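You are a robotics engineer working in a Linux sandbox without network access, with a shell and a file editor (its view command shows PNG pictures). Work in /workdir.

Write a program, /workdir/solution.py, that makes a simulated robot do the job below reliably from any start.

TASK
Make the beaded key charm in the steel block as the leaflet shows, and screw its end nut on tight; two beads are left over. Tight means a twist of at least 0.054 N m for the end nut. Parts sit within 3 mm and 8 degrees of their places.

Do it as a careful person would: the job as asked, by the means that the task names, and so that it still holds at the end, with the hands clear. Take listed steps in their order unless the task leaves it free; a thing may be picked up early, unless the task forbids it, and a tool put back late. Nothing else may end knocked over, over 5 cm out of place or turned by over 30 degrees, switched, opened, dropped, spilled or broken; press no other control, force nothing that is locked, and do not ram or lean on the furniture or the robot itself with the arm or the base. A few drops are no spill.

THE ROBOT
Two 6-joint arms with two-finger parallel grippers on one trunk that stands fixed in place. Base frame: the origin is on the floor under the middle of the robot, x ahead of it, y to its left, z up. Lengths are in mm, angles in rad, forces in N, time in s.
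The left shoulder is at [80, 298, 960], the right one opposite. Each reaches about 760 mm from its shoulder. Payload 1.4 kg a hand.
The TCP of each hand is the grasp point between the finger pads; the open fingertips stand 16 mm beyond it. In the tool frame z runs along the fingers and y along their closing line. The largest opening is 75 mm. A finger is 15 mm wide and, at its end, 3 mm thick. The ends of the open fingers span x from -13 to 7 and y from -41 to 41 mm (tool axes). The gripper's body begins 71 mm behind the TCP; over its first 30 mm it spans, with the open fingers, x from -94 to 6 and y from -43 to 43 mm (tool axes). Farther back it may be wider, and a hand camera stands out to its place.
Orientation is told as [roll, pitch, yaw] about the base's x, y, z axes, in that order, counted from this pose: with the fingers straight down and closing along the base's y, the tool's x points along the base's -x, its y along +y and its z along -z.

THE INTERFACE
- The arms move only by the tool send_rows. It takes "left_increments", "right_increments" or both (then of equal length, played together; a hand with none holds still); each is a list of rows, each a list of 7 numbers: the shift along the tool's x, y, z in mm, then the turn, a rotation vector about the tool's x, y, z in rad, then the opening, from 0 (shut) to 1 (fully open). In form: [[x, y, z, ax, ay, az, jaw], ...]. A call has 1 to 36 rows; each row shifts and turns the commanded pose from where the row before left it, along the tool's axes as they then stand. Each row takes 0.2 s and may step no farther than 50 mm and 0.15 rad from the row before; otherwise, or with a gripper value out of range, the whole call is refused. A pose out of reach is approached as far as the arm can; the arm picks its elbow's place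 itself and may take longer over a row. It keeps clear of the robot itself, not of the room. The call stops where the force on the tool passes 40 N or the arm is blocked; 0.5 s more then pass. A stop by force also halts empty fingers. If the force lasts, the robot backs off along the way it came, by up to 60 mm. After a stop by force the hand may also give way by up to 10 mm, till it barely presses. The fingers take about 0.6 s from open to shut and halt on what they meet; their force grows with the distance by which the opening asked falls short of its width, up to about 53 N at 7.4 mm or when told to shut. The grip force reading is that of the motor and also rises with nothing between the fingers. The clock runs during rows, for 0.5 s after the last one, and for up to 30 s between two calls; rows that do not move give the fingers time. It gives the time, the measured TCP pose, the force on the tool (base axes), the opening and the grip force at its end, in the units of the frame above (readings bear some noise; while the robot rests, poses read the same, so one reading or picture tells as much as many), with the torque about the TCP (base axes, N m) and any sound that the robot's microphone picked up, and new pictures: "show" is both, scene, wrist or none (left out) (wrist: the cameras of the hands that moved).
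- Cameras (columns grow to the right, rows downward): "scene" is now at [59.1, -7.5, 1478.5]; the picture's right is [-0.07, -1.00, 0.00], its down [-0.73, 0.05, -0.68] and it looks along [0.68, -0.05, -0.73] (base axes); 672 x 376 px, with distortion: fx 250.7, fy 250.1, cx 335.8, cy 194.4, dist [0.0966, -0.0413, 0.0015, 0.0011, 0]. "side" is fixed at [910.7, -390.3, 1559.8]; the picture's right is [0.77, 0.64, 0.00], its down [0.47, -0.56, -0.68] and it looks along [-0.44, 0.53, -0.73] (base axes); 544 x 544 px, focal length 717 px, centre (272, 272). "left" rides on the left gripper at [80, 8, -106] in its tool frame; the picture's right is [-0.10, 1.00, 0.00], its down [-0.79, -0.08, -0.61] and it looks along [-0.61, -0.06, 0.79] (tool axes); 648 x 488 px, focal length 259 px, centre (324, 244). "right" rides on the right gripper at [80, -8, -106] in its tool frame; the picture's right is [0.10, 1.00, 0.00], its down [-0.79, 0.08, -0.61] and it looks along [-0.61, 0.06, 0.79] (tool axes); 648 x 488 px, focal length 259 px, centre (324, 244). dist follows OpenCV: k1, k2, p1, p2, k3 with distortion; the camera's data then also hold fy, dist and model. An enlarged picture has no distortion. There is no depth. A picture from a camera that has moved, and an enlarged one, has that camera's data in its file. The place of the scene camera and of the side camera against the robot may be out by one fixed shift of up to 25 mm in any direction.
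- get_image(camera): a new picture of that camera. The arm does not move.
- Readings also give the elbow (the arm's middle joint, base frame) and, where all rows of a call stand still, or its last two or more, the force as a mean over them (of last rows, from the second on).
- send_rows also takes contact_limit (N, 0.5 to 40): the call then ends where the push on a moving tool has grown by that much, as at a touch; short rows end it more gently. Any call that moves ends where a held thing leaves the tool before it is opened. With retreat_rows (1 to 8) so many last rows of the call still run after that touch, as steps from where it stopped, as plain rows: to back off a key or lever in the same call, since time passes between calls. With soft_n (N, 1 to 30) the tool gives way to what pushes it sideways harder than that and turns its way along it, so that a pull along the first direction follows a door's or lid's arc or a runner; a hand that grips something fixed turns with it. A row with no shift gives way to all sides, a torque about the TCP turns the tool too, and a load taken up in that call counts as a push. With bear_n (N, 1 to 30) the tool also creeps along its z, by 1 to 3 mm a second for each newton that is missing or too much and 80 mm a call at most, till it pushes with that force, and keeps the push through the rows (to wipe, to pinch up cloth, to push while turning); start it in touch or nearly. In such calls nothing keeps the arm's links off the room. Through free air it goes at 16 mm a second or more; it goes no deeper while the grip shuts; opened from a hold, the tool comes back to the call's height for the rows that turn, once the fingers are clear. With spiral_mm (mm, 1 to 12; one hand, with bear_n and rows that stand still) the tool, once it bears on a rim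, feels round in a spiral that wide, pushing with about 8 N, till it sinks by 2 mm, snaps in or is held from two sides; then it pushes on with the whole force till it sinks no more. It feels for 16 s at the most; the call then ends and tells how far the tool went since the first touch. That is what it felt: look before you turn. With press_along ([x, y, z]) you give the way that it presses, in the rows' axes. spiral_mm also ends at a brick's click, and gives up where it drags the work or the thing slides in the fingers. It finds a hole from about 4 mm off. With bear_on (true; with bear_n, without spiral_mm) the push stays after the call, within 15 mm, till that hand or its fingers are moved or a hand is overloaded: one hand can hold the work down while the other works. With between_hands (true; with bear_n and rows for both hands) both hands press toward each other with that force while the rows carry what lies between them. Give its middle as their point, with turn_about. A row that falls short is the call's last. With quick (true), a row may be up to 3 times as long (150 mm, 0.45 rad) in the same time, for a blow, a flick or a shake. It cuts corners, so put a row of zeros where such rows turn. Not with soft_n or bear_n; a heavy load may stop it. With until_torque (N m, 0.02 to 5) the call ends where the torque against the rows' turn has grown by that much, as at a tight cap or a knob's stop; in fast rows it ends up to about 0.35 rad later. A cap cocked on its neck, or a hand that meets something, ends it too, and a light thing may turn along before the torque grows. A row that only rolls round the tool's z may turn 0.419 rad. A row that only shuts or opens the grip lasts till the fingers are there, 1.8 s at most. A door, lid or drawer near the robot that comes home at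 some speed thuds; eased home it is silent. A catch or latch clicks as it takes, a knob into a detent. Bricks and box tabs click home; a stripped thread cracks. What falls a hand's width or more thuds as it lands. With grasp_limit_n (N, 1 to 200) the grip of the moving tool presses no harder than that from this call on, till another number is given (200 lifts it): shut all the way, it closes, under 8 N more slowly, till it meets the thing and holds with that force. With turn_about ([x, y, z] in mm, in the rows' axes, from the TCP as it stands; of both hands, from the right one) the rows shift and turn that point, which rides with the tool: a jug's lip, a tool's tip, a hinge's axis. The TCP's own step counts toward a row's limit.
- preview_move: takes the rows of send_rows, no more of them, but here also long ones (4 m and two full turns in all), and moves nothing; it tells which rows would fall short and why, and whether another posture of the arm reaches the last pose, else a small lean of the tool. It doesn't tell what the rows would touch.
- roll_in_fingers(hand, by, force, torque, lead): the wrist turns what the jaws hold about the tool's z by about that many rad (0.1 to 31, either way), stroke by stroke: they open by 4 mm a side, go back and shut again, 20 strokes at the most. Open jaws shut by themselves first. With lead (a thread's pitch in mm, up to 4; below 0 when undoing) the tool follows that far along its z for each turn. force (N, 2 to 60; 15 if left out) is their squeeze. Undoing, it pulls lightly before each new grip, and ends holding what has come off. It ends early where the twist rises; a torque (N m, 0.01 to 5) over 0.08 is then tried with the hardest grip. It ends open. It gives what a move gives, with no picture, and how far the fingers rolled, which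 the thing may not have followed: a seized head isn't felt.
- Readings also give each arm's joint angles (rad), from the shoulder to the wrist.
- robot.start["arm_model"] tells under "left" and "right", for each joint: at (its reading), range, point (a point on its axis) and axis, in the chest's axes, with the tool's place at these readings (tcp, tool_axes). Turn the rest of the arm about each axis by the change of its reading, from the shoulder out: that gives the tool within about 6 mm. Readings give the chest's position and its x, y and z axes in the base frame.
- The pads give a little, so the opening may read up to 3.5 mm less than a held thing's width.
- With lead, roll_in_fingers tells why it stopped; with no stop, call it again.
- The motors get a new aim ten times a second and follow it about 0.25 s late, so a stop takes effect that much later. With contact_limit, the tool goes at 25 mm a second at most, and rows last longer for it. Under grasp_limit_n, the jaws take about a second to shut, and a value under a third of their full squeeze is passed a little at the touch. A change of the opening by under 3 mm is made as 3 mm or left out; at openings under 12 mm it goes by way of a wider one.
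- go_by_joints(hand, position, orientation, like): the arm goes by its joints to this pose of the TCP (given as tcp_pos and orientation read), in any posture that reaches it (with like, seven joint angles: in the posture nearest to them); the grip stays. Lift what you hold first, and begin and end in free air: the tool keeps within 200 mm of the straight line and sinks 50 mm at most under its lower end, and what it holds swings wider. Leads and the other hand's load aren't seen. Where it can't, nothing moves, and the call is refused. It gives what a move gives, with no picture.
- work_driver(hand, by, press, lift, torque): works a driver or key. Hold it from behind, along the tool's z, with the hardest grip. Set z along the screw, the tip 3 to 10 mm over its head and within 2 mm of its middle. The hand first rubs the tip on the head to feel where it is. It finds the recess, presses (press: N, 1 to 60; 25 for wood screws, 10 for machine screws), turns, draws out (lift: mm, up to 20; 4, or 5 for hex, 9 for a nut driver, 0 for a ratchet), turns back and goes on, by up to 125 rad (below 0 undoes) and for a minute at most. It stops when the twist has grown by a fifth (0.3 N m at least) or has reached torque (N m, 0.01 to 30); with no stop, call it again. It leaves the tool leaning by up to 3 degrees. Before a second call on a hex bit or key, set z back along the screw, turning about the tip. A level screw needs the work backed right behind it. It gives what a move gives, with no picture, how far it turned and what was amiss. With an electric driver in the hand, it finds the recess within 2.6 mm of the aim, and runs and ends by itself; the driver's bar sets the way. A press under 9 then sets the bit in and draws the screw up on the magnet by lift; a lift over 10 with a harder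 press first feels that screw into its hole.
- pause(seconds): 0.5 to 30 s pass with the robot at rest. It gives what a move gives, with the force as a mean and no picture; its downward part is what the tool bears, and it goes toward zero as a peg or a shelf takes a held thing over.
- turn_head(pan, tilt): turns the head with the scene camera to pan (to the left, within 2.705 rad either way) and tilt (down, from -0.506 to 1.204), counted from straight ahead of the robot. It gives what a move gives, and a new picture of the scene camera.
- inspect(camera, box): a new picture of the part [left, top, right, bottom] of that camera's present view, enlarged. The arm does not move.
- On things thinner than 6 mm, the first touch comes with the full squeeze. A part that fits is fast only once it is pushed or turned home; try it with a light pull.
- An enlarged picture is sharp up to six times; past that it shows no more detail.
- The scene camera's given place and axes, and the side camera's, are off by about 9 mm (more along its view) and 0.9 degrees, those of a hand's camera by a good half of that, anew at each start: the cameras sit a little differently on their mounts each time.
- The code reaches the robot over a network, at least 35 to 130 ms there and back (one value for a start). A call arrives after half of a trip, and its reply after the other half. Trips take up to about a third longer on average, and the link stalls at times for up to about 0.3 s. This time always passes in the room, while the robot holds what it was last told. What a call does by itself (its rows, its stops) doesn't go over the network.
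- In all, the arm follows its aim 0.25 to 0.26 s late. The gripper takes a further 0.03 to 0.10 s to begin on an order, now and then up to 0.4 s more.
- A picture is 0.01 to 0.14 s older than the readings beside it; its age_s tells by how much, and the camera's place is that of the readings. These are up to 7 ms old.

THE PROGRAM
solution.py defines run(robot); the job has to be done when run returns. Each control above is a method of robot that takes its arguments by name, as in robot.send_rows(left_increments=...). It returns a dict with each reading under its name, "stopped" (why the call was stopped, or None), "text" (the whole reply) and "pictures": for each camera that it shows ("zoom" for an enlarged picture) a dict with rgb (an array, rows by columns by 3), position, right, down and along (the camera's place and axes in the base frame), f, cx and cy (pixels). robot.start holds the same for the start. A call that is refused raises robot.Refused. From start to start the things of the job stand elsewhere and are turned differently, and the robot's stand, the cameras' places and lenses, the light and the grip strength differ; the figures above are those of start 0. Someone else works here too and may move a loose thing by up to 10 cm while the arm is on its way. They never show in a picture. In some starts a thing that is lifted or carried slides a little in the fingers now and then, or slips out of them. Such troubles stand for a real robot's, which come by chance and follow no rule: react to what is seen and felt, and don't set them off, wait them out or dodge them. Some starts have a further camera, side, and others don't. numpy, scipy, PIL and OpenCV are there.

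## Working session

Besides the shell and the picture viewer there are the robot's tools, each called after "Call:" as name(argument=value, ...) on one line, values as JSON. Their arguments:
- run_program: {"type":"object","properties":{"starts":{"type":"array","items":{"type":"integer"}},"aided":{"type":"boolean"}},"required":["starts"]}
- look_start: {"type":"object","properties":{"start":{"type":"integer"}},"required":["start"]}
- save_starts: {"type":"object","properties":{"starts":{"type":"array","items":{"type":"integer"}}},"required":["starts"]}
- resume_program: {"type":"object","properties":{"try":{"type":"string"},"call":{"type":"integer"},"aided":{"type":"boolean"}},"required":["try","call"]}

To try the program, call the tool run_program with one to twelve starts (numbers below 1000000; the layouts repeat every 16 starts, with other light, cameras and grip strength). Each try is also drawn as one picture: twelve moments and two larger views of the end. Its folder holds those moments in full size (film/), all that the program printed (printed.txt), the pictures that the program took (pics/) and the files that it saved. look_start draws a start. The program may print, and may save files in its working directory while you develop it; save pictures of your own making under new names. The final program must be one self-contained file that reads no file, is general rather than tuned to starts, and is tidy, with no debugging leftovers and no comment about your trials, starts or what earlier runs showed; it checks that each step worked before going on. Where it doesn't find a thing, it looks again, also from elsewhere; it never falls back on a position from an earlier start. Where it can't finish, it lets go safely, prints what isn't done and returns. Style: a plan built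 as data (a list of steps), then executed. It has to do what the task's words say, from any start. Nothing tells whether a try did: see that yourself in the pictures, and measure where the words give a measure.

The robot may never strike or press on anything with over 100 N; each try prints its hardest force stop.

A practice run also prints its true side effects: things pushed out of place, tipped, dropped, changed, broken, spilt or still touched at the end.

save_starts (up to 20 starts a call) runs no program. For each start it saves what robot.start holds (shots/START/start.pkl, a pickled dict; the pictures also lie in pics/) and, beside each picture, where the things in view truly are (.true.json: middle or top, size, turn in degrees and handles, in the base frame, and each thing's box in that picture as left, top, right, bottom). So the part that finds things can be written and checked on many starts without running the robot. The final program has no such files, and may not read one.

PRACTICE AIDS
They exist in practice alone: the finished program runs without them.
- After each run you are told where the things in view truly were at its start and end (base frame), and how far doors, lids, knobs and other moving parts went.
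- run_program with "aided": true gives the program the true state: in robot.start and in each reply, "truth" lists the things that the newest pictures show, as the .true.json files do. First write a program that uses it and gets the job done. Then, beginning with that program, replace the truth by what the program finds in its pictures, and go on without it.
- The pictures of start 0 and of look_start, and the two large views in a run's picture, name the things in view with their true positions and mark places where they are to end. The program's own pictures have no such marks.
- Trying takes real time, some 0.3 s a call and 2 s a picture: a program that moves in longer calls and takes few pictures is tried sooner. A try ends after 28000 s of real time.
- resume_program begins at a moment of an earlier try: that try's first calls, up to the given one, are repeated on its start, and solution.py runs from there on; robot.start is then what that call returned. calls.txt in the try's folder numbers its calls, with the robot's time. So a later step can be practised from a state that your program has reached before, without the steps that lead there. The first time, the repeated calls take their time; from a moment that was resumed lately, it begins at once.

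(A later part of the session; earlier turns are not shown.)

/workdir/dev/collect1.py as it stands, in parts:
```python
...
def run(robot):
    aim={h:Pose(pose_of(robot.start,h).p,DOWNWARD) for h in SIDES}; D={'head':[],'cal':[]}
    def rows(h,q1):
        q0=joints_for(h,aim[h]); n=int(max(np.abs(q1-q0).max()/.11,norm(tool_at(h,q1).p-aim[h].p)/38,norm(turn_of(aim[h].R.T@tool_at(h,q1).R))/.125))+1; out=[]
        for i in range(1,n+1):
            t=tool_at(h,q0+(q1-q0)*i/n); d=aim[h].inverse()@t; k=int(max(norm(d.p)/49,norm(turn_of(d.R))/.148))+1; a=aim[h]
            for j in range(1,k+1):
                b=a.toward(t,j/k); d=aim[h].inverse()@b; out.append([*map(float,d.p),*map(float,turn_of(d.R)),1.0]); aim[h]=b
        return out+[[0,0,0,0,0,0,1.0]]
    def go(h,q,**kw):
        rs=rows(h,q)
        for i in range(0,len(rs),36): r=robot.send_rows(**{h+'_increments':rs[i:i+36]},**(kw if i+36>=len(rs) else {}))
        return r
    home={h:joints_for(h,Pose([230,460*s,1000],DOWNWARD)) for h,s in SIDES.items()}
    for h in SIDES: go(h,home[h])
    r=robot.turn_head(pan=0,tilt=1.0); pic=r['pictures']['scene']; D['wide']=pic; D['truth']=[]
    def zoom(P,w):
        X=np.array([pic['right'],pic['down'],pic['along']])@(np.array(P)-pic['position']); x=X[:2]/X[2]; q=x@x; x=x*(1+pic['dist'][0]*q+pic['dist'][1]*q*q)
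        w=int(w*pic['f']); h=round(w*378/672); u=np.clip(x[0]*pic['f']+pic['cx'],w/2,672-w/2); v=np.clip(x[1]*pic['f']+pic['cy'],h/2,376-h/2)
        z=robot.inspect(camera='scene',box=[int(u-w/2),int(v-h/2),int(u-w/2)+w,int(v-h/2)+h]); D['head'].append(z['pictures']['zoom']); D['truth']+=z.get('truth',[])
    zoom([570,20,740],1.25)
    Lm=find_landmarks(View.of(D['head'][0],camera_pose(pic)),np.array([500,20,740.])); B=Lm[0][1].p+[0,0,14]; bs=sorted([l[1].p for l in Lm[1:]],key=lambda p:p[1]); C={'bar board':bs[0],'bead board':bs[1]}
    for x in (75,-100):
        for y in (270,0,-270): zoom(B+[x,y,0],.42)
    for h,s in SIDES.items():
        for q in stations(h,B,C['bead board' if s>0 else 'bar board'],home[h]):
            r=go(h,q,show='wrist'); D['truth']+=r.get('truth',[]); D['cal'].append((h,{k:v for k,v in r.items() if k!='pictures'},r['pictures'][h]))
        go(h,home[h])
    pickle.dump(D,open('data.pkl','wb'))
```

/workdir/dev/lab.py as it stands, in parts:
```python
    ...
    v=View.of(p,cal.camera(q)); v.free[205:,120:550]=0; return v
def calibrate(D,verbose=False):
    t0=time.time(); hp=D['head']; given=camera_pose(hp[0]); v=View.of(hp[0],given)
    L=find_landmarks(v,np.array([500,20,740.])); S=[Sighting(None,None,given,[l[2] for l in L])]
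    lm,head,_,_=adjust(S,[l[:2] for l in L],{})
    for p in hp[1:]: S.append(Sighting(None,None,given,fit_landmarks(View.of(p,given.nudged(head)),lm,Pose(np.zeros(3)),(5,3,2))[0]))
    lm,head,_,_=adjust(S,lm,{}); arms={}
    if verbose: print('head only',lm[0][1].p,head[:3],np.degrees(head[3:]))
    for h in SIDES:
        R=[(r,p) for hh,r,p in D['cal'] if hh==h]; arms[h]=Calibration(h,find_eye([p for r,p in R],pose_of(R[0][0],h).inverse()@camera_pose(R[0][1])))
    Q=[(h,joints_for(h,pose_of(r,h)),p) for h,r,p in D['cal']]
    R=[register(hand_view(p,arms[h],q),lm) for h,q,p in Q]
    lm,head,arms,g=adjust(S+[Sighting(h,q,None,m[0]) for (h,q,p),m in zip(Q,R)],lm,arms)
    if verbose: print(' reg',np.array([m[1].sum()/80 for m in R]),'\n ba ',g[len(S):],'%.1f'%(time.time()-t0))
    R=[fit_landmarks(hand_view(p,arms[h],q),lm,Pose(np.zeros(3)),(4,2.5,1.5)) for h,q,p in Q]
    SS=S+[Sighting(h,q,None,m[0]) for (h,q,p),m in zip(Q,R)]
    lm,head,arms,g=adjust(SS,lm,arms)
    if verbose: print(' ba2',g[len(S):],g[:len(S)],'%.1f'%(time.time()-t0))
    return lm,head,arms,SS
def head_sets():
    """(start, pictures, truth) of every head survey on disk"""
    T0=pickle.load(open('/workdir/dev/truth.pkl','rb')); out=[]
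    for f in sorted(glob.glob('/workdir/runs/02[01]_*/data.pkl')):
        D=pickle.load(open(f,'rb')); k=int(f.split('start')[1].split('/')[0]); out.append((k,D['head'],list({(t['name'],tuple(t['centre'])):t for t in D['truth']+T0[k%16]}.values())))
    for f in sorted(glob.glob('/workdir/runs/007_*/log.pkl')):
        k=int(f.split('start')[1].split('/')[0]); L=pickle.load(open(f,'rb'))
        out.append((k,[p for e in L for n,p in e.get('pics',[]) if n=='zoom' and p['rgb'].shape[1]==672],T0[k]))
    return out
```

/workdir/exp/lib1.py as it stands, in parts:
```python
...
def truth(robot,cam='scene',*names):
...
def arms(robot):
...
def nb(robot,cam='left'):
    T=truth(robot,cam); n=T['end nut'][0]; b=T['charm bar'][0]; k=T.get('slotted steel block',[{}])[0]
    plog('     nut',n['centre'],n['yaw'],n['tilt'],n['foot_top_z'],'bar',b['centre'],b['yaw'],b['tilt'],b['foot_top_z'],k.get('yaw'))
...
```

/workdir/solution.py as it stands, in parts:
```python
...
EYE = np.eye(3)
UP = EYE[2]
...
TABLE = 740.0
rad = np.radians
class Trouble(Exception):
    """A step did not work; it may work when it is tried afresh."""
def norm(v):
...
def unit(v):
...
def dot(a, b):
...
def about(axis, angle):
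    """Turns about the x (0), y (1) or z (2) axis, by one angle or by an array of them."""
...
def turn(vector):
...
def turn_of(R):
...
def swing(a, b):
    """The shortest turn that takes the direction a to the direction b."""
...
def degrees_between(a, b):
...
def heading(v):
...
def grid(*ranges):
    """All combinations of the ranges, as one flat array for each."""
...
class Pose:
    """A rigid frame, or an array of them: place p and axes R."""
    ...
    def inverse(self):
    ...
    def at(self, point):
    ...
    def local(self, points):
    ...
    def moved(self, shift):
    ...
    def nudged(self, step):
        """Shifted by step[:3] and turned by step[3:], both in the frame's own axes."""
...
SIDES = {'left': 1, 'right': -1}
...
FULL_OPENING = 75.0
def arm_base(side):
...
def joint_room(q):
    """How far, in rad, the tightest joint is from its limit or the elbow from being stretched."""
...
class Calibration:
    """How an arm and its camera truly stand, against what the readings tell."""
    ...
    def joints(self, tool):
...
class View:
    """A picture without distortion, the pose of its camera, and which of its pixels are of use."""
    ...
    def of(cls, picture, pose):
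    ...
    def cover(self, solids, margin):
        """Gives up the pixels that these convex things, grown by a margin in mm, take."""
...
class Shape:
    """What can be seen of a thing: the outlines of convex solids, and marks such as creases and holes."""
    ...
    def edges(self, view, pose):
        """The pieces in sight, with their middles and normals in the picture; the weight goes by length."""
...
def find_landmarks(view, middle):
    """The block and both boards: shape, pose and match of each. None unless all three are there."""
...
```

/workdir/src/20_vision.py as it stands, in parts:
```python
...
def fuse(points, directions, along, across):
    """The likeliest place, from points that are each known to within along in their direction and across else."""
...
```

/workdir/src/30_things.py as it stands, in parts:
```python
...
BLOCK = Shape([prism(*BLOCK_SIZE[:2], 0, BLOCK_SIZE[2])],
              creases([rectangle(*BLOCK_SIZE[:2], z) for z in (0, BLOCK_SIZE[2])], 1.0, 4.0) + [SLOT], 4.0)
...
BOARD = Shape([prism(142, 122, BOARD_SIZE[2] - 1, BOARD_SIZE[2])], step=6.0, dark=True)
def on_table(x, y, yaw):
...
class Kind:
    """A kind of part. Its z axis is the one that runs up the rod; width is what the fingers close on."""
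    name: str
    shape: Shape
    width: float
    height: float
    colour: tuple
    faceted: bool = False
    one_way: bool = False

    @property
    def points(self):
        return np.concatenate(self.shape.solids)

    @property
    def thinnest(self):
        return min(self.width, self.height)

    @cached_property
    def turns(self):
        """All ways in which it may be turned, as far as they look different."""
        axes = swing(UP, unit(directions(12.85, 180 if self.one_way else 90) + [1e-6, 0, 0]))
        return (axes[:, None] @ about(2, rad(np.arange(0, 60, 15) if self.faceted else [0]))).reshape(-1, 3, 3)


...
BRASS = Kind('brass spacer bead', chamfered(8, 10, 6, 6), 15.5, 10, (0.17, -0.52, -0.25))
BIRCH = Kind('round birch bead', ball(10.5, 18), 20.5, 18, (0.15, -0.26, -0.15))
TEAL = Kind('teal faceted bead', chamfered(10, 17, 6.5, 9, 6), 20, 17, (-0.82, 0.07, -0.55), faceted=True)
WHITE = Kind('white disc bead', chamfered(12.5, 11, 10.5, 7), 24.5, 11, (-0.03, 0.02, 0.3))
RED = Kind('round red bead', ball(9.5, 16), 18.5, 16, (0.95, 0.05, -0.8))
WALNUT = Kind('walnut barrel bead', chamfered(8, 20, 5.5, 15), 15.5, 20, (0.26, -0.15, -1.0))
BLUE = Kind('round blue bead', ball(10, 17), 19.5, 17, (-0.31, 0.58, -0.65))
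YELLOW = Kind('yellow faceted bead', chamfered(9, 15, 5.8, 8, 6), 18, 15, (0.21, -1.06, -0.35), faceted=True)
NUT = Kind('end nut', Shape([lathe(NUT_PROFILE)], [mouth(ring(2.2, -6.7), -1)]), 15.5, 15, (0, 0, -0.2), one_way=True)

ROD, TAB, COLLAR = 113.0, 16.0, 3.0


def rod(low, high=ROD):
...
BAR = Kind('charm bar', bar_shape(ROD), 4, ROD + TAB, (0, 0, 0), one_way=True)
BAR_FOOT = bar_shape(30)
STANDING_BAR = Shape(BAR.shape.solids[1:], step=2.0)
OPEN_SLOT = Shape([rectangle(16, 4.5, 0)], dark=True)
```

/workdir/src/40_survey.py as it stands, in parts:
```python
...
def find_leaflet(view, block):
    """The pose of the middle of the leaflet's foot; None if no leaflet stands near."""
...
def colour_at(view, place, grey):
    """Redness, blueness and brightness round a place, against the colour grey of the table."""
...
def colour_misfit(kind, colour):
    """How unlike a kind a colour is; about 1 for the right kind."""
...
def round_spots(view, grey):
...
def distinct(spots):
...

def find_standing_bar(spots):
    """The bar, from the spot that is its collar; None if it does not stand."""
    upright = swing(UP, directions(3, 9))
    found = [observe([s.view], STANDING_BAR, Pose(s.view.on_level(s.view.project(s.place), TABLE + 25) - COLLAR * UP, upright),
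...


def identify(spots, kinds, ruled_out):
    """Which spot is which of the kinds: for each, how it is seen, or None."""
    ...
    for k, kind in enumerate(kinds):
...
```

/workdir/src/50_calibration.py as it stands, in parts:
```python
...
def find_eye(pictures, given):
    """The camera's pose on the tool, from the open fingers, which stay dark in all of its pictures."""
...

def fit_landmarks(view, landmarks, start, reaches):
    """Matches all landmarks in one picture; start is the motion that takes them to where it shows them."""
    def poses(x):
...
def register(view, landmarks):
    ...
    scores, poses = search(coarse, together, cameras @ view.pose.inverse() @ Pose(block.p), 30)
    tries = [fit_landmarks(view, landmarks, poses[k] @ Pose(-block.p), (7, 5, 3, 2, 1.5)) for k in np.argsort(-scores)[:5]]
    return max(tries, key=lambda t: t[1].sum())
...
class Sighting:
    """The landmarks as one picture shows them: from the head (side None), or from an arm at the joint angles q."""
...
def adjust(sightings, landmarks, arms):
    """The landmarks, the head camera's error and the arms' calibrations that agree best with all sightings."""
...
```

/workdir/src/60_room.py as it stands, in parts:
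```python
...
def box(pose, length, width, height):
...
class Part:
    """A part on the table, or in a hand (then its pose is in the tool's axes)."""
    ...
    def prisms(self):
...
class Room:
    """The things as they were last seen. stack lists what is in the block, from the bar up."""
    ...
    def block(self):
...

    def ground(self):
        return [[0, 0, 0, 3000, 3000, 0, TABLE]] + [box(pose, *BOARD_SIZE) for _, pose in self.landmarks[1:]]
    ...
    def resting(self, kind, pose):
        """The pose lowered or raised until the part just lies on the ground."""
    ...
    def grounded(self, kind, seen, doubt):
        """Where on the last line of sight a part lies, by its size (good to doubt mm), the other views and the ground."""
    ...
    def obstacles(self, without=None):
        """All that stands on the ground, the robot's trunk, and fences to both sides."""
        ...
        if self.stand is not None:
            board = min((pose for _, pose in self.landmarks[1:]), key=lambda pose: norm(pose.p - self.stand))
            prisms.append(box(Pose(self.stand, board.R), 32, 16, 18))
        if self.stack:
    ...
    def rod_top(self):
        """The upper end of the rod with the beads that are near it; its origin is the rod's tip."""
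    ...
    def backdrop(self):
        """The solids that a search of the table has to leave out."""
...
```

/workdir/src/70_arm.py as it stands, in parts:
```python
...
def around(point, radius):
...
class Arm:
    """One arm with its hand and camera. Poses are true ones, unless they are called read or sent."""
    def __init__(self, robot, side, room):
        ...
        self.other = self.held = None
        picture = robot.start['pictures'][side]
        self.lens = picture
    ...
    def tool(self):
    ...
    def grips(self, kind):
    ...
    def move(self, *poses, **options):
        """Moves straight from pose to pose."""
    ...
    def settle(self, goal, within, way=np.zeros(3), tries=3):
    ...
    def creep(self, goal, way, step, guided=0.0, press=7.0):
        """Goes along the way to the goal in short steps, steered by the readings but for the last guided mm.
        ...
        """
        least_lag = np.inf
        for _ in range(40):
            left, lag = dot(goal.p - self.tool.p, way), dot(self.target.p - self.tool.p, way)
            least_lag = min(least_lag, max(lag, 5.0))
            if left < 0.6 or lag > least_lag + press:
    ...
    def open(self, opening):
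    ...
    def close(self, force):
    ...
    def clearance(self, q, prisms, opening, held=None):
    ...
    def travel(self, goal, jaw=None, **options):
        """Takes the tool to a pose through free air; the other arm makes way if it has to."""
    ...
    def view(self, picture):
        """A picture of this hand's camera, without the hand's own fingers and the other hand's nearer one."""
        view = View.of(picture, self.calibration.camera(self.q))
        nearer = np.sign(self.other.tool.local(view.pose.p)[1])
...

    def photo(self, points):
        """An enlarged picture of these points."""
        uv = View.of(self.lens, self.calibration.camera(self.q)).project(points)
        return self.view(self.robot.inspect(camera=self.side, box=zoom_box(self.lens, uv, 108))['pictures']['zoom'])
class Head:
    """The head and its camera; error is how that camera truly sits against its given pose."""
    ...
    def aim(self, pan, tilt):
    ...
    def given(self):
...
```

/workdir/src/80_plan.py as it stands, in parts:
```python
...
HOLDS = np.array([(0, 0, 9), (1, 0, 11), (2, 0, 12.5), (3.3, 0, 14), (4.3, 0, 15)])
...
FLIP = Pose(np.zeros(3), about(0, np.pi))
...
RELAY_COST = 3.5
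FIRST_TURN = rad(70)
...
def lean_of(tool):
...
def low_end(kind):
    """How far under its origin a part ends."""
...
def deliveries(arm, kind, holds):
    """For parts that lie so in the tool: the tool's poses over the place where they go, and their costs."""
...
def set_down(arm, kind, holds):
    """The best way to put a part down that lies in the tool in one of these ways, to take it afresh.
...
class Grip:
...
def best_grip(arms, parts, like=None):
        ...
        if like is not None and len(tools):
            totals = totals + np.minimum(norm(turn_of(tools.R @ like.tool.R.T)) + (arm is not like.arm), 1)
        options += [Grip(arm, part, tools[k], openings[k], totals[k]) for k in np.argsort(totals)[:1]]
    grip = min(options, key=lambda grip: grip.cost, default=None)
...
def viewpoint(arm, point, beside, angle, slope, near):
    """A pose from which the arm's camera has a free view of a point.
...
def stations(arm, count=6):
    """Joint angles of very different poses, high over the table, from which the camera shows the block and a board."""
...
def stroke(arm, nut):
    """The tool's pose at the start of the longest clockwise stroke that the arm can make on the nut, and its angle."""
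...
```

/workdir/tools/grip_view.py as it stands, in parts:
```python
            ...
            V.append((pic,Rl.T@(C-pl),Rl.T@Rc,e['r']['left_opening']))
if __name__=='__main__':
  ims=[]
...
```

```bash
cd /workdir; python - <<'EOF'
p='src/70_arm.py'; s=open(p).read()
s=s.replace("least_lag = min(least_lag, max(lag, 5.0))","least_lag = min(least_lag, max(lag, 5.0))").replace("least_lag = np.inf","least_lag = 8.0")
s=s.replace('''    @property
    def load(self):''','''    @property
    def camera(self):
        return self.calibration.camera(self.q)

    @property
    def load(self):''')
s=s.replace("View.of(picture, self.calibration.camera(self.q))","View.of(picture, self.camera)").replace("View.of(self.lens, self.calibration.camera(self.q))","View.of(self.lens, self.camera)")
s=s.replace('''    def photo(self, points):
        """An enlarged picture of these points."""''','''    def faces(self, point):
        """Whether a point is near, and in the part of the picture beyond the fingertips."""
        u, v, depth = self.camera.local(point)
        return 0 < depth < 330 and abs(u / depth) < 0.7 and -0.8 < v / depth < -0.15

    def photo(self, points):
        """An enlarged picture of these points."""''')
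open(p,'w').write(s)
p='src/60_room.py'; s=open(p).read()
s=s.replace('''    def ground(self):''','''    def place_of(self, kind):
        """The pose that the next part will have."""
        return self.seat.moved(UP * (0 if kind is BAR else NUT_STARTS if kind is NUT else self.filled + kind.height / 2))

    def ground(self):''')
open(p,'w').write(s)
p='src/30_things.py'; s=open(p).read()
s=s.replace('''ROD, TAB, COLLAR = 113.0, 16.0, 3.0
''','''ROD, TAB, COLLAR = 113.0, 16.0, 3.0
PITCH, THREAD_TURNS, NUT_STARTS = 0.7, 6, ROD + 4.8
''')
s+='''SEATED_BAR = Shape(BAR_FOOT.solids[1:])

BEADS = [BRASS, BIRCH, TEAL, WHITE, RED, WALNUT, BRASS]
CHARM = [BAR, *BEADS, NUT]
LEFT_OVER = [BLUE, YELLOW]
'''
open(p,'w').write(s)
p='src/50_calibration.py'; s=open(p).read()
s=s.replace('''def fit_landmarks(''','''def beyond_fingers(picture, pose):
    """A whole picture of a hand's camera, without the part where the hand itself is."""
    view = View.of(picture, pose)
    view.free[205:, 120:550] = 0
    return view


def fit_landmarks(''').replace("def fit_landmarks(view, landmarks, start, reaches):","def fit_landmarks(view, landmarks, reaches, start=Pose(np.zeros(3))):")
s=s.replace("fit_landmarks(view, landmarks, poses[k] @ Pose(-block.p), (7, 5, 3, 2, 1.5))","fit_landmarks(view, landmarks, (7, 5, 3, 2, 1.5), poses[k] @ Pose(-block.p))")
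open(p,'w').write(s)
p='dev/lab.py'; s=open(p).read()
s=s.replace("lm,Pose(np.zeros(3)),(5,3,2))","lm,(5,3,2))").replace("lm,Pose(np.zeros(3)),(4,2.5,1.5))","lm,(4,2.5,1.5))")
open(p,'w').write(s)
p='src/80_plan.py'; s=open(p).read()
s=s.replace("np.minimum(norm(turn_of(tools.R @ like.tool.R.T)) + (arm is not like.arm), 1)","np.minimum(2 * norm(turn_of(tools.R @ like.tool.R.T)), 1)")
open(p,'w').write(s)
EOF
cat > src/90_job.py <<'EOF'


# ---------------------------------------------------------------------------------- the job

TABLE_MIDDLE = np.array([540.0, 20.0, TABLE])
NEAR_TILES = [(x, y, 0) for x in (75, -100) for y in (270, 0, -270)]
BEAD_GRIP, NUT_GRIP, BAR_GRIP = 14.0, 22.0, 45.0
TIGHT = 0.13
WIGGLES = [[(4, 0), (-4, 0)], [(0, 1.5), (0, -1.5)], [(8, 0.8), (-8, 0.8), (-8, -0.8), (8, -0.8)]]


class Job:
    def __init__(self, robot):
        self.room, self.head = Room(), Head(robot)
        self.arms = [Arm(robot, side, self.room) for side in SIDES]
        self.arms[0].other, self.arms[1].other = self.arms[::-1]
        self.ruled_out, self.offered, self.surveyed = [], False, False

    @property
    def holder(self):
        return next((arm for arm in self.arms if arm.held), None)

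    def park(self):
        for arm in sorted(self.arms, key=lambda arm: -SIDES[arm.side] * arm.tool.p[1]):
            arm.park()

    # ------------------------------------------------------------------ finding things

    def overview(self):
        """A head picture of the table with the block and the boards in it."""
        for pan, tilt, width in ((0.0, 1.0, 1.25), (0.15, 0.9, 1.7), (-0.15, 1.1, 1.7)):
            self.head.aim(pan, tilt)
            view = self.head.photo(TABLE_MIDDLE + [30, 0, 0], width)
            found = find_landmarks(view, TABLE_MIDDLE)
            if found:
                return view, found
        raise Trouble('the block and the boards are not to be seen')

    def tiles(self, offsets):
        return [self.head.photo(self.room.block.p + offset, 0.42) for offset in offsets]

    def calibrate(self):
        """Measures the head camera and both arms against the block and the boards."""
        room, head = self.room, self.head
        self.park()
        overview, found = self.overview()
        from_head = [Sighting(None, None, head.given, [edges for *_, edges in found])]
        room.landmarks, head.error, *_ = adjust(from_head, [landmark[:2] for landmark in found], {})
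        from_head += [Sighting(None, None, head.given, fit_landmarks(view, room.landmarks, (5, 3, 2))[0])
                      for view in self.tiles(NEAR_TILES)]
        room.landmarks, head.error, *_ = adjust(from_head, room.landmarks, {})
        overview.pose = head.given.nudged(head.error)
        room.leaflet = find_leaflet(overview, room.block)

        shots = []
        for arm in self.arms:
            for q in stations(arm):
                reply = arm.travel(arm.calibration.tool(q), FULL_OPENING, show='wrist')
                shots.append((arm.side, arm.q, reply['pictures'][arm.side]))
            arm.park()
        fitted = {arm.side: Calibration(arm.side, find_eye([p for side, _, p in shots if side == arm.side], arm.calibration.eye))
                  for arm in self.arms}
        for matcher in (register, lambda view, landmarks: fit_landmarks(view, landmarks, (4, 2.5, 1.5))):
            from_hands = [Sighting(side, q, None, matcher(beyond_fingers(p, fitted[side].camera(q)), room.landmarks)[0])
                          for side, q, p in shots]
            room.landmarks, head.error, fitted, agreement = adjust(from_hands + from_head, room.landmarks, fitted)
        for arm in self.arms:
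            own = [(q, p, share) for (side, q, p), share in zip(shots, agreement) if side == arm.side]
            if sum(share > 4 for *_, share in own) < len(own) - 1:
                raise Trouble(f'the pictures of the {arm.side} hand do not agree')
            arm.calibration = fitted[arm.side]
            arm.grey = room.grey([beyond_fingers(p, arm.calibration.camera(q)) for q, p, _ in own])

    def survey(self):
        """Finds all parts that are not yet in place."""
        room = self.room
        self.park()
        overview, found = self.overview()
        room.update_landmarks([landmark[:2] for landmark in found])
        room.leaflet = find_leaflet(overview, room.block)
        grey = room.grey([overview])
        spots = distinct([spot for view in self.tiles(NEAR_TILES) for spot in round_spots(view.cover(room.backdrop(), 2), grey)])
        kinds = CHARM[len(room.stack) + bool(self.holder):] + LEFT_OVER
        room.parts = []
        if kinds[0] is BAR:
            seen = find_standing_bar(spots)
            if seen:
                room.stand = room.grounded(BAR, seen, 30).p
                room.parts.append(Part(BAR, Pose(room.stand, seen.poses.R[0] @ room.board_under(room.stand).R)))
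            kinds = kinds[1:]
        if room.stand is not None:
            spots = [s for s in spots if norm(np.cross(room.stand - s.place, unit(s.place - s.view.pose.p))) > 14]
        room.parts += [Part(kind, room.grounded(kind, seen, 30))
                       for kind, seen in zip(kinds, identify(spots, kinds, self.ruled_out)) if seen]
        room.strays = [s.place for s in spots
                       if s.roundness > 0.25 and all(norm(s.place - part.pose.p) > 16 for part in room.parts)]
        self.surveyed = True

    def locate(self, kind):
        for _ in range(2):
            if not self.surveyed:
                self.survey()
            parts = [part for part in self.room.parts if part.kind is kind]
            if parts:
                return parts
            self.surveyed, self.ruled_out = False, []
        raise Trouble(f'the {kind.name} is not to be found')

    def examine(self, arm, part, views):
        """Takes a close look at a part, to go with the views so far, and corrects its pose."""
        kind, pose, reach = part.kind, part.pose, 7 if views else 14
        shape, turns = kind.shape, kind.turns
        if kind is BAR:
            shape, turns = (STANDING_BAR, pose.R[None]) if part.standing else (shape, pose.R @ about(2, rad(np.arange(0, 180, 15))))
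        points = pose.place(kind.points)
        views = views + [arm.photo(np.concatenate([points + shift for shift in around(0, reach + 4)]))]
        seen = observe(views, shape, Pose(pose.p, turns), reach, 0.04 if kind is BAR else 0.12)
        if seen.quality.min() < 0.22 or not arm.sees_colour(kind, seen):
            self.ruled_out.append((kind, pose.p))
            raise Trouble(f'the {kind.name} is not where it was seen')
        part.pose = self.room.grounded(kind, seen, 4)
        return views

    # ------------------------------------------------------------------ taking parts

    def pick_up(self, kind):
        grip = best_grip(self.arms, self.locate(kind))
        arm, part, hover = grip.arm, grip.part, grip.before(65)
        arm.jaw = grip.opening
        sight = unit(part.middle - (hover @ arm.calibration.eye).p)
        arm.travel(viewpoint(arm, part.middle, sight, 32, 50, arm.calibration.joints(hover)))
        views = self.examine(arm, part, [])
        grip = best_grip([arm], [part], grip)
        for _ in range(3):
            arm.travel(grip.before(65), grip.opening)
            views = self.examine(arm, part, views[-1:])
            grip = best_grip([arm], [part], grip)
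            if norm(turn_of(grip.tool.R @ arm.tool.R.T)) < 0.5:
                break
        arm.travel(grip.before(18), grip.opening)
        arm.settle(grip.before(18), 1.2, grip.way)
        arrived = arm.creep(grip.tool, grip.way, 6, press=3) < 3.5
        if arrived:
            arm.close(BAR_GRIP if kind is BAR else BEAD_GRIP)
        if not arrived or not arm.grips(kind) or not 4 < grip.opening - arm.opening < 21:
            arm.open(grip.opening)
            arm.move(grip.before(45))
            raise Trouble(f'the fingers missed the {kind.name}')
        self.room.parts.remove(part)
        hold = arm.tool.inverse() @ part.pose
        arm.held = Part(kind, hold.moved(-arm.tool.local(part.middle) * EYE[1]))
        arm.move(grip.before(20), grip.before(45))

    def put_down(self, arm, tool):
        part = arm.held
        arm.travel(tool.moved(22 * UP))
        arm.settle(tool.moved(22 * UP), 2, -UP)
        arm.creep(tool, -UP, 6, press=2)
        pose = self.room.resting(part.kind, arm.load)
        arm.open(arm.opening + 13)
        self.room.parts.append(Part(part.kind, pose))
        arm.move(tool.moved(50 * UP))

    def take(self, kind):
        """Gets a part into a hand so that it can be put in its place; it may have to be laid down and taken anew."""
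        for _ in range(4):
            if not self.holder:
                self.pick_up(kind)
            arm = self.holder
            direct = deliveries(arm, kind, arm.held.pose[None])[1].min()
            if direct < RELAY_COST + 1:
                return arm
            (onward,), (tool,) = set_down(arm, kind, arm.held.pose[None])
            if direct < RELAY_COST + onward + 1:
                return arm
            if tool is None:
                break
            self.put_down(arm, tool)
        raise Trouble(f'the {kind.name} cannot be brought upright')

    # ------------------------------------------------------------------ putting parts in place

    def compare(self, arm, target, reach):
        """Measures the held part against the slot or the rod's tip, from both hands; gives where that target is."""
        kind, load = arm.held.kind, arm.load
        points = np.concatenate([around(load.p, 14 + reach), around(target, 10 + reach), around(target - 30 * UP, 14)])
        views = [arm.photo(points), arm.other.photo(points)]
        tilts = rad(np.arange(-30, 31, 5) if kind is BAR else np.arange(-180, 180, 15) if kind is NUT else np.arange(-60, 61, 15))
        spins = rad([-10, 0, 10] if kind is BAR else np.arange(0, 60, 15) if kind.faceted else [0])
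        tilt, spin = grid(tilts, spins)
        guesses = load.turned(turn(tilt[:, None] * arm.tool.R[:, 1]), arm.tool.at(HOLDS[1])) @ Pose(np.zeros(3), about(2, spin))
        part = observe(views, BAR_FOOT if kind is BAR else kind.shape, guesses, reach, 0.08, 3)
        for view, pose in zip(views, part.poses):
            view.cover([pose.place(kind.points)], 0.5)
        place = observe(views, OPEN_SLOT if kind is BAR else self.room.rod_top(), Pose(target[None], self.room.seat.R), reach, 0.02, 1)
        offsets = place.poses.p - part.poses.p
        offset = fuse(offsets, place.sights, 5, 0.2)
        if min(*part.quality, *place.quality) < 0.2 or norm(np.cross(offsets - offset, place.sights)).max() > 1.0:
            raise Trouble(f'the {kind.name} and its place are not made out from both hands')
        centre = fuse(part.poses.p, part.sights, [4, 6], [0.2, 1.5])
        arm.held.pose = arm.tool.inverse() @ Pose(centre, part.poses.R[0])
        return centre + offset

    def line_up(self, arm):
        """Holds the part just over its place. Gives the tool's pose at which it begins to go in, and the way in."""
        kind, seat, observer = arm.held.kind, self.room.seat, arm.other
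        tools, costs = deliveries(arm, kind, arm.held.pose[None])
        over = tools[0, costs[0].argmin()]
        if (over @ arm.held.pose).z[2] < 0:
            arm.held.pose = arm.held.pose @ FLIP
        arm.travel(over.moved(6 * UP))
        target = seat.p + ROD * UP * (kind is not BAR)
        observer.travel(viewpoint(observer, target, unit(target - arm.camera.p), 85, 33 if kind is BAR else 20, observer.q))
        for reach in (10, 5, 5, 5, 5):
            target = self.compare(arm, target, reach)
            way = -UP if kind is BAR else unit(seat.p - target)
            axes = swing(arm.load.z, -way) @ arm.load.R
            if kind is BAR:
                axes = seat.R @ about(2, np.pi * (dot(axes[:, 0], seat.R[:, 0]) < 0))
            entry = Pose(target - low_end(kind) * way, axes) @ arm.held.pose.inverse()
            off, askew = entry.p - arm.tool.p, norm(turn_of(entry.R @ arm.tool.R.T))
            if askew > rad(40):
                raise Trouble(f'the {kind.name} lies wrongly in the fingers')
            if norm(np.cross(off, way)) < 3 and dot(off, way) < 14 and askew < rad(4):
                self.offered = True
                return entry, way
            arm.move(entry.moved(-7 * way), still=0)
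            arm.settle(entry.moved(-7 * way), 1.0, way, 2)
        raise Trouble(f'the {kind.name} cannot be lined up')

    def release(self, arm):
        arm.open(arm.opening + 16)
        arm.move(arm.target.moved(-45 * arm.target.z + 10 * UP))

    def withdraw(self, arm, entry, way):
        arm.move(entry.moved(-25 * way), pace=0.4)
        raise Trouble(f'the {arm.held.kind.name} does not go in its place')

    def seat_bar(self):
        arm = self.take(BAR)
        entry, way = self.line_up(arm)
        home, across = entry.moved(TAB * way), self.room.seat.R[:, 1]
        left = arm.creep(home, way, 3.5, guided=TAB - 1, press=3)
        for wiggle in WIGGLES:
            if left > 2:
                pressed, tab = arm.target, arm.load.p
                arm.move(*[pressed.turned(about(2, rad(twist)), tab).moved(shift * across) for twist, shift in wiggle], pressed, pace=0.3)
                left = arm.creep(home, way, 3.5, guided=TAB + 5, press=3)
        if left > 2:
            self.withdraw(arm, entry, way)
        self.release(arm)

    def thread(self, kind):
        room, arm = self.room, self.take(kind)
        entry, way = self.line_up(arm)
        free = ROD - room.filled
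        depths = np.arange(6, max(min(free - 2, 25), free - 25) + 0.1, 1)
        q = arm.calibration.joints(entry.moved(depths[:, None] * way))
        usable = joint_room(q) > 0.03
        usable[usable] = arm.clearance(q[usable], room.ground() + room.obstacles(), arm.opening + 16) > 2.5
        depth = depths[max(np.cumprod(usable).sum() - 1, 0)]
        first = min(depth, 10)
        if arm.creep(entry.moved(first * way), way, 3.5, guided=first - 1, press=4) > first - 5:
            self.withdraw(arm, entry, way)
        arm.creep(entry.moved(depth * way), way, 15, guided=depth, press=4)
        self.release(arm)

    def start_nut(self):
        arm = self.take(NUT)
        entry, way = self.line_up(arm)
        if arm.creep(entry.moved(5 * way), way, 2.5, guided=4, press=2) > 3.5:
            self.withdraw(arm, entry, way)
        arm.other.park()
        self.turn_nut(arm, arm.load.p, FIRST_TURN)
        self.release(arm)

    def turn_nut(self, arm, nut, angle, **options):
        start = arm.target
        angles = np.linspace(0, -angle, int(abs(angle) / 0.12) + 2)[1:]
        return arm.move(*[start.turned(about(2, a), nut) for a in angles], still=0, **options)

    def in_place(self, kind):
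        """Looks whether a part has got to its place, and if so takes note of that."""
        if not self.offered or self.holder:
            return False
        pose = self.room.place_of(kind)
        guesses = pose @ Pose(np.zeros(3), about(2, rad(np.arange(0, 60, 15) if kind.faceted else [0])))
        for arm in sorted(self.arms, key=lambda arm: norm(arm.tool.p - pose.p)):
            if not arm.faces(pose.p):
                arm.travel(viewpoint(arm, pose.p, unit(pose.p - arm_base(arm.side)), 30, 25, arm.q))
            seen = observe([arm.photo(around(pose.p, 28))], SEATED_BAR if kind is BAR else kind.shape, guesses, 7, 0.03, 1)
            if seen.quality[0] > 0.25 and abs(seen.poses.p[0, 2] - pose.p[2]) < 4 and arm.sees_colour(kind, seen):
                self.room.stack.append(kind)
                self.offered = False
                return True
        return False

    def tighten(self):
        """Turns the nut stroke by stroke, until two strokes in a row are stopped by its twist."""
        nut = self.room.place_of(NUT).p
        arm, start, angle = max(((arm, *stroke(arm, nut)) for arm in self.arms), key=lambda option: option[2])
        if angle < rad(30):
            raise Trouble('no hand can turn the nut')
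        arm.other.park()
        arm.travel(start.moved(-40 * start.z), 32)
        seen = observe([arm.photo(around(nut, 28))], NUT.shape, Pose(nut[None]), 7, 0.03, 1)
        turned, stops = 0.0, 0
        while stops < 2:
            if turned > 2 * np.pi * (THREAD_TURNS + 2):
                raise Trouble('the nut does not get tight')
            sunk = min(turned / (2 * np.pi), THREAD_TURNS) * PITCH * UP
            arm.move(start.moved(-sunk), still=0)
            arm.settle(start.moved(-sunk), 1.2)
            arm.close(NUT_GRIP)
            if abs(arm.opening - NUT.width) > 3.5:
                raise Trouble('the fingers missed the nut')
            before = arm.tool
            reply = self.turn_nut(arm, nut, angle, until_torque=TIGHT)
            done = -turn_of(arm.tool.R @ before.R.T)[2]
            turned += done
            stops = stops + 1 if reply['stopped'] else 0
            arm.open(32)
            self.turn_nut(arm, nut, -done)
        self.release(arm)
EOF
cat > src/95_run.py <<'EOF'


# ---------------------------------------------------------------------------------- the plan

@dataclass
class Step:
    """Something to do, and the part that has to be seen in its place afterwards, if any."""
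    name: str
    action: object
    arguments: tuple = ()
    places: Kind = None


PLAN = [
    Step('measure the robot against the block and the boards', Job.calibrate),
    Step('stand the bar in the block', Job.seat_bar, places=BAR),
    *[Step(f'thread the {bead.name}', Job.thread, (bead,), bead) for bead in BEADS],
    Step('start the end nut', Job.start_nut, places=NUT),
    Step('screw the end nut tight', Job.tighten),
    Step('take the hands away', Job.park),
]
ATTEMPTS = 8


def carry_out(job, step):
    for _ in range(ATTEMPTS):
        try:
            if step.places and job.in_place(step.places):
                return True
            job.offered = False
            step.action(job, *step.arguments)
            if not step.places or job.in_place(step.places):
                return True
            raise Trouble(f'the {step.places.name} is not seen in its place')
        except Trouble as trouble:
            print(f'{step.name}: {trouble}')
            job.surveyed = False
    return False


def run(robot):
    job = Job(robot)
    for done, step in enumerate(PLAN):
        if not carry_out(job, step):
            print('Not done:', '; '.join(step.name for step in PLAN[done:]))
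            return
    print('The charm is made and its nut is tight.')
EOF
python - <<'EOF'
p='/workdir/src/60_room.py'; s=open(p).read()
s=s.replace('''    def place_of(self, kind):''','''    def update_landmarks(self, found):
        """Takes over the poses of those landmarks that have been moved."""
        for k, (shape, known) in enumerate(self.landmarks):
            seen = min((pose for other, pose in found if other is shape), key=lambda pose: norm(pose.p - known.p))
            if norm(seen.p - known.p) > 5 or abs(dot(seen.R[:, 0], known.R[:, 1])) > 0.05:
                self.landmarks[k] = shape, seen

    def board_under(self, point):
        return min((pose for _, pose in self.landmarks[1:]), key=lambda pose: norm(pose.p - point))

    def place_of(self, kind):''')
s=s.replace('''            board = min((pose for _, pose in self.landmarks[1:]), key=lambda pose: norm(pose.p - self.stand))
            prisms.append(box(Pose(self.stand, board.R), 32, 16, 18))''','''            prisms.append(box(Pose(self.stand, self.board_under(self.stand).R), 32, 16, 18))''')
open(p,'w').write(s)
p='/workdir/src/70_arm.py'; s=open(p).read()
s=s.replace('''    def photo(self, points):
        """An enlarged picture of these points."""''','''    def sees_colour(self, kind, seen):
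        """Whether the last view, one of this hand, shows the colour of that kind of part."""
        return kind is BAR or colour_misfit(kind, colour_at(seen.views[-1], seen.poses.p[-1], self.grey)) < 5

    def photo(self, points):
        """An enlarged picture of these points."""''')
open(p,'w').write(s)
EOF
cat > dev/wrap.py <<'EOF'


# ================================================================ development wrapper (never part of the final file)
import pickle as _pk, time as _tm, sys as _sys, traceback as _tb, os as _os, builtins as _bi
from PIL import Image as _Im
np.set_printoptions(precision=1, suppress=True, linewidth=200)
_S = dict(calls=0, t=0.0, n=0, truth={}, job=None, cpu=_tm.process_time())
_KINDS = {k.name: k for k in CHARM + LEFT_OVER}
_SHAPES = {n: v for n, v in list(globals().items()) if isinstance(v, Shape)}
def _log(*a):
    _bi.print('%4d %5.0f' % (_S['calls'], _S['t']), *a, file=open('log.txt', 'a'))
def print(*a):
    _log('PRINT', *a); _bi.print('[%d]' % _S['calls'], *a)
class _Robot:
    def __init__(s, r): s.r, s.start, s.Refused = r, r.start, r.Refused
    def __getattr__(s, name):
        def call(**kw):
            out = getattr(s.r, name)(**kw); _S['calls'] += 1; _S['t'] = out.get('time_s', _S['t'])
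            if out.get('truth'): _S['truth'] = out['truth']
            if out.get('stopped'): _log('STOPPED', out['stopped'])
            return out
        return call
class _P(_pk.Pickler):
    def persistent_id(s, o):
        if isinstance(o, _Robot): return ('robot', 0)
        if isinstance(o, Kind): return ('kind', o.name)
        if isinstance(o, Shape):
            for n, v in _SHAPES.items():
                if v is o: return ('shape', n)
        if isinstance(o, type) and o.__name__ in globals() and globals()[o.__name__] is o: return ('class', o.__name__)
class _U(_pk.Unpickler):
    def persistent_load(s, i):
        return _S['robot'] if i[0] == 'robot' else _KINDS[i[1]] if i[0] == 'kind' else globals()[i[1]]
def _checkpoint(job, what):
    k = next(i for i, st in enumerate(PLAN) if st is _S['step'])
    _P(open('cp_%d.pkl' % _S['calls'], 'wb')).dump((k, _S['calls'], job)); _log('CHECKPOINT', what)
def _draw(view, shape, pose, size, label):
    z = size / max(view.free.shape)
    im = cv2.resize(np.clip(view.rgb * (0.6 + 0.4 * view.free[..., None]), 0, 255).astype(np.uint8), None, fx=z, fy=z, interpolation=cv2.INTER_AREA)
    e, uv, n = shape.edges(view, pose)
    for p, s in zip((uv + .5) * z - .5, e.sided): cv2.circle(im, tuple(np.round(p * 16).astype(int).tolist()), 6, (255, 0, 255) if s else (0, 255, 0), -1, cv2.LINE_AA, 4)
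    cv2.putText(im, label, (2, 11), 0, .4, (255, 255, 0), 1, cv2.LINE_AA); return im
_observe = observe
def observe(views, shape, guesses, reach, *a, **k):
    seen = _observe(views, shape, guesses, reach, *a, **k); who = _sys._getframe(1).f_code.co_name
    if who not in ('identify', '<listcomp>', 'find_standing_bar'):
        _S['n'] += 1; _os.makedirs('obs', exist_ok=True); name = 'obs/%03d_%d_%s' % (_S['calls'], _S['n'], who)
        for i, v in enumerate(seen.views):
            _Im.fromarray(_draw(v, shape, seen.poses[i], 260, '%d %s q%.2f' % (_S['calls'], who, seen.quality[i]))).save(name + '_%d.jpg' % i, quality=90)
        _P(open(name + '.pkl', 'wb')).dump(([(cv2.imencode('.png', v.rgb.astype(np.uint8))[1], v.pose, v.f, v.centre, np.packbits(v.free > .5)) for v in views], shape if any(shape is v for v in _SHAPES.values()) else next((k for k in _KINDS.values() if k.shape is shape), shape), guesses, reach, a, k))
        _log('  obs', who, 'q', np.round(seen.quality * 100), 'shift', *(seen.poses.p - guesses.p[len(guesses) // 2]), 'z', seen.poses.z[0] * 100)
    return seen
_colour = Arm.sees_colour
def _sees(arm, kind, seen):
    c = colour_at(seen.views[-1], seen.poses.p[-1], arm.grey); _log('  colour', kind.name, c * 100, 'misfit %.1f' % colour_misfit(kind, c)); return _colour(arm, kind, seen)
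Arm.sees_colour = _sees
_command = Arm.command
def _cmd(arm, path, *a, **k):
    f = _sys._getframe(1); names = []
    while f and len(names) < 3: names.append(f.f_code.co_name); f = f.f_back
    r = None
    try:
        r = _command(arm, path, *a, **k); return r
    finally:
        _log('   ', arm.side[0], '<'.join(n for n in names if n != 'move'), len(path), 'at', arm.tool.p, 'yl %.0f %.0f' % (np.degrees(heading(arm.tool.z - arm.tool.R[:, 0])), lean_of(arm.tool)), 'lag', arm.target.p - arm.tool.p, np.degrees(turn_of(arm.target.R @ arm.tool.R.T)),
             'o %.1f %.0f' % (arm.opening, arm.squeeze), *(['F', np.array(r[arm.side + '_force']), 'Mz %.2f' % arm.moment[2]] if r else []))
Arm.command = _cmd
def _truth(name, near):
    T = [t for t in _S['truth'] if t['name'] == name]
    if T:
        t = min(T, key=lambda t: norm(np.array(t['centre']) - near)); return 'TRUE %s tilt %s yaw %s' % (np.array(t['centre']) - near, t['tilt'], t['yaw'])
    return ''
def _after(cls, name, fn):
    old = getattr(cls, name)
    def new(*a, **k):
        out = old(*a, **k); fn(out, *a, **k); return out
    setattr(cls, name, new)
_after(Job, 'examine', lambda out, job, arm, part, views: _log('  part', part.kind.name, part.pose.p, 'tilt %.0f' % degrees_between(part.pose.z, UP), _truth(part.kind.name, part.pose.at(48.5 * UP * (part.kind is BAR)))))
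_after(Job, 'compare', lambda out, job, arm, target, reach: _log('  hold', arm.held.pose.p, arm.held.pose.z * 100, 'target', out - job.room.seat.p, 'load', arm.load.p - out, 'yaw %.1f' % np.degrees(heading(job.room.seat.R.T @ arm.load.R[:, 0]))))
_after(Job, 'survey', lambda out, job: _log('  survey', [(p.kind.name.replace('round ', '')[:5], *np.round(p.pose.p).astype(int).tolist(), int(degrees_between(p.pose.z, UP))) for p in job.room.parts], 'strays', np.array(job.room.strays)))
_after(Job, 'calibrate', lambda out, job: _log('  block', job.room.block.p, 'leaflet', job.room.leaflet and job.room.leaflet.p, *[np.degrees(a.calibration.offsets) for a in job.arms]))
_after(Job, 'take', lambda out, job, kind: _checkpoint(job, 'holding'))
_best = best_grip
def best_grip(*a):
    t = _tm.process_time(); g = _best(*a); h = g.tool.inverse() @ g.part.pose
    _log('  grip', g.arm.side, g.part.kind.name, 'cost %.1f' % g.cost, 'yl %.0f %.0f' % (np.degrees(heading(g.tool.z - g.tool.R[:, 0])), lean_of(g.tool)), 'hold', h.p, h.z * 100, 'open %.0f' % g.opening, 'cpu %.1f' % (_tm.process_time() - t)); return g
_carry, _run = carry_out, run
def carry_out(job, step):
    _S['step'] = step; _log('STEP', step.name, 'cpu %.0f' % (_tm.process_time() - _S['cpu'])); _checkpoint(job, step.name)
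    if _STOP is not None and step is PLAN[_STOP]: raise SystemExit
    return _carry(job, step)
def run(robot):
    _S['robot'] = robot = _Robot(robot)
    try:
        if _RESUME is None: return _run(robot)
        k, _S['calls'], job = _U(open(_RESUME, 'rb')).load()
        if _SCRIPT: return globals()[_SCRIPT](job)
        for step in PLAN[k:]:
            if not carry_out(job, step): return print('Not done', step.name)
    except SystemExit: pass
    except Exception:
        _log(_tb.format_exc()); _bi.print('CRASH', _tb.format_exc()[-600:])
    finally: _log('END cpu %.0f' % (_tm.process_time() - _S['cpu']))
EOF
cat > tools/mk.sh <<'EOF'
#!/bin/bash
# mk.sh [stop step index|None] [checkpoint path] [script file defining script(job)]
cd /workdir; { cat src/*.py dev/wrap.py; echo "_STOP=${1:-None}"; if [ -n "$2" ]; then echo "_RESUME='/workdir/$2'"; else echo "_RESUME=None"; fi; if [ -n "$3" ]; then cat $3; echo "_SCRIPT='script'"; else echo "_SCRIPT=None"; fi; } > solution.py; python -c "exec(open('/workdir/solution.py').read())"
EOF
chmod +x tools/mk.sh; tools/mk.sh 3
```

```text
(no output)
```

```bash
cd /workdir; cat > dev/plan_test.py <<'EOF'
exec(open('/workdir/dev/lab.py').read())
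class Fake: start=pickle.load(open('/workdir/shots/0/start.pkl','rb'))
T=pickle.load(open('/workdir/dev/truth.pkl','rb')); K={k.name:k for k in CHARM+LEFT_OVER}
def mk(k):
    job=Job(Fake); room=job.room; t={x['name']:x for x in T[k]}
    room.landmarks=[(s,on_table(*t[n]['centre'][:2],rad(t[n]['yaw']))) for s,n in ((BLOCK,'slotted steel block'),(BOARD,'bar board'),(BOARD,'bead board'))]
    room.leaflet=Pose(room.block.p+[150,0,0])
    for arm,off in zip(job.arms,([-1.1,-.4,-.1,4.6,2.9,-4.3],[-.4,.2,0,3.6,.2,1.2])):
        arm.calibration=Calibration(arm.side,arm.calibration.eye,np.r_[rad(off),14,0,-3,np.zeros(8)]); arm.q=arm.calibration.joints(arm.parking)
    for x in T[k]:
        if x['name'] in K:
            kind=K[x['name']]; R=about(2,rad(x['yaw']))@about(1,rad(x['tilt'])); p=np.array(x['centre'],float)
            if kind is BAR: p[2]=762; room.stand=p
            room.parts.append(Part(kind,Pose(p,R)))
    return job
if __name__=='__main__':
  for k in map(int,sys.argv[1:]):
    try: job=mk(k)
    except KeyError as e: print(k,'incomplete',e); continue
    out=[]
    for kind in CHARM:
        parts=[p for p in job.room.parts if p.kind is kind]; t0=time.time()
        if not parts: continue
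        try:
            g=best_grip(job.arms,parts); h=g.tool.inverse()@g.part.pose; tools,c=deliveries(g.arm,kind,h[None]); d=tools[0,c[0].argmin()]
            out.append('%s/%.0f %s c%.1f l%.0f z%.0f o%.0f >%.0f,%.0f(%.1f) %.1fs'%(kind.name.replace('round ','')[:3],degrees_between(g.part.pose.z,UP),g.arm.side[0],g.cost,lean_of(g.tool),h.p[2],g.opening,np.degrees(heading(d.z-d.R[:,0])),lean_of(d),c.min(),time.time()-t0))
            job.room.parts.remove(g.part)
        except Trouble as e: out.append(str(e))
        job.room.stack.append(kind)
    print(k,' | '.join(out)); print('   stroke',[(np.degrees(a),lean_of(s),np.degrees(heading(s.z))) for s,a in [stroke(arm,job.room.place_of(NUT).p) for arm in job.arms] if s is not None].__repr__().replace('np.float64','')[:200])
EOF
python dev/plan_test.py 0 2 3 5
```

```text
0 cha/3 l c0.0 l43 z43 o17 >-50,45(0.0) 0.2s | bra/0 l c1.0 l45 z14 o29 >-47,45(0.0) 0.3s | bir/0 l c0.1 l30 z11 o34 >-49,30(0.0) 0.2s | tea/0 r c0.1 l45 z11 o36 >48,45(0.0) 0.2s | whi/0 l c1.0 l30 z14 o38 >-45,30(0.0) 0.2s | red/0 l c0.1 l30 z11 o32 >-45,30(0.0) 0.1s | wal/0 l c0.0 l30 z9 o29 >-45,30(0.0) 0.2s | bra/0 l c1.0 l30 z14 o29 >-50,30(0.0) 0.1s | end/0 r c0.5 l38 z12 o29 >72,38(0.1) 0.1s
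   stroke [((130.0), (42.0), (40.00000000000016)), ((119.99999999999999), (50.0), (100.00000000000009))]
2 cha/3 r c0.0 l47 z43 o17 >50,45(0.0) 0.1s | bra/0 l c1.0 l38 z14 o29 >-44,38(0.0) 0.1s | bir/0 l c0.1 l37 z11 o34 >-50,37(0.0) 0.2s | tea/49 r c0.0 l-4 z9 o36 >50,45(0.0) 0.0s | whi/0 l c1.0 l38 z14 o38 >-45,38(0.0) 0.1s | red/180 l c0.1 l38 z11 o32 >-48,38(0.0) 0.1s | wal/0 l c0.0 l45 z9 o29 >-49,45(0.0) 0.2s | bra/51 r c1.5 l2 z14 o29 >50,52(0.0) 0.0s | end/180 r c5.3 l45 z12 o29 >64,-135(inf) 1.5s
   stroke [((119.99999999999999), (50.0), (30.00000000000017)), ((115.0), (50.0), (90.0000000000001))]
3 cha/3 l c0.0 l43 z43 o17 >-50,45(0.0) 0.2s | bra/0 r c0.1 l30 z11 o29 >47,30(0.0) 0.3s | bir/0 l c0.1 l37 z11 o34 >-48,37(0.0) 0.2s | tea/0 l c0.1 l30 z11 o36 >-47,30(0.0) 0.2s | whi/23 r c1.4 l52 z14 o38 >50,30(0.0) 0.1s | red/0 l c0.1 l30 z11 o32 >-44,30(0.0) 0.1s | wal/90 l c0.9 l-23 z11 o29 >-50,67(0.8) 0.0s | bra/0 l c1.0 l30 z14 o29 >-47,30(0.0) 0.1s | end/180 r c5.3 l45 z12 o29 >30,-135(inf) 1.6s
   stroke [((130.0), (42.0), (25.000000000000174)), ((130.0), (42.0), (100.00000000000009))]
5 incomplete 'slotted steel block'
```

```bash
cd /workdir; python - <<'EOF'
p='src/80_plan.py'; s=open(p).read()
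s=s.replace("        options += [Grip(arm, part, tools[k], openings[k], totals[k])","        totals = totals + norm(part.pose.p - arm_base(arm.side)) / 300\n        options += [Grip(arm, part, tools[k], openings[k], totals[k])")
open(p,'w').write(s)
EOF
tools/mk.sh 3
```

```text
(no output)
```

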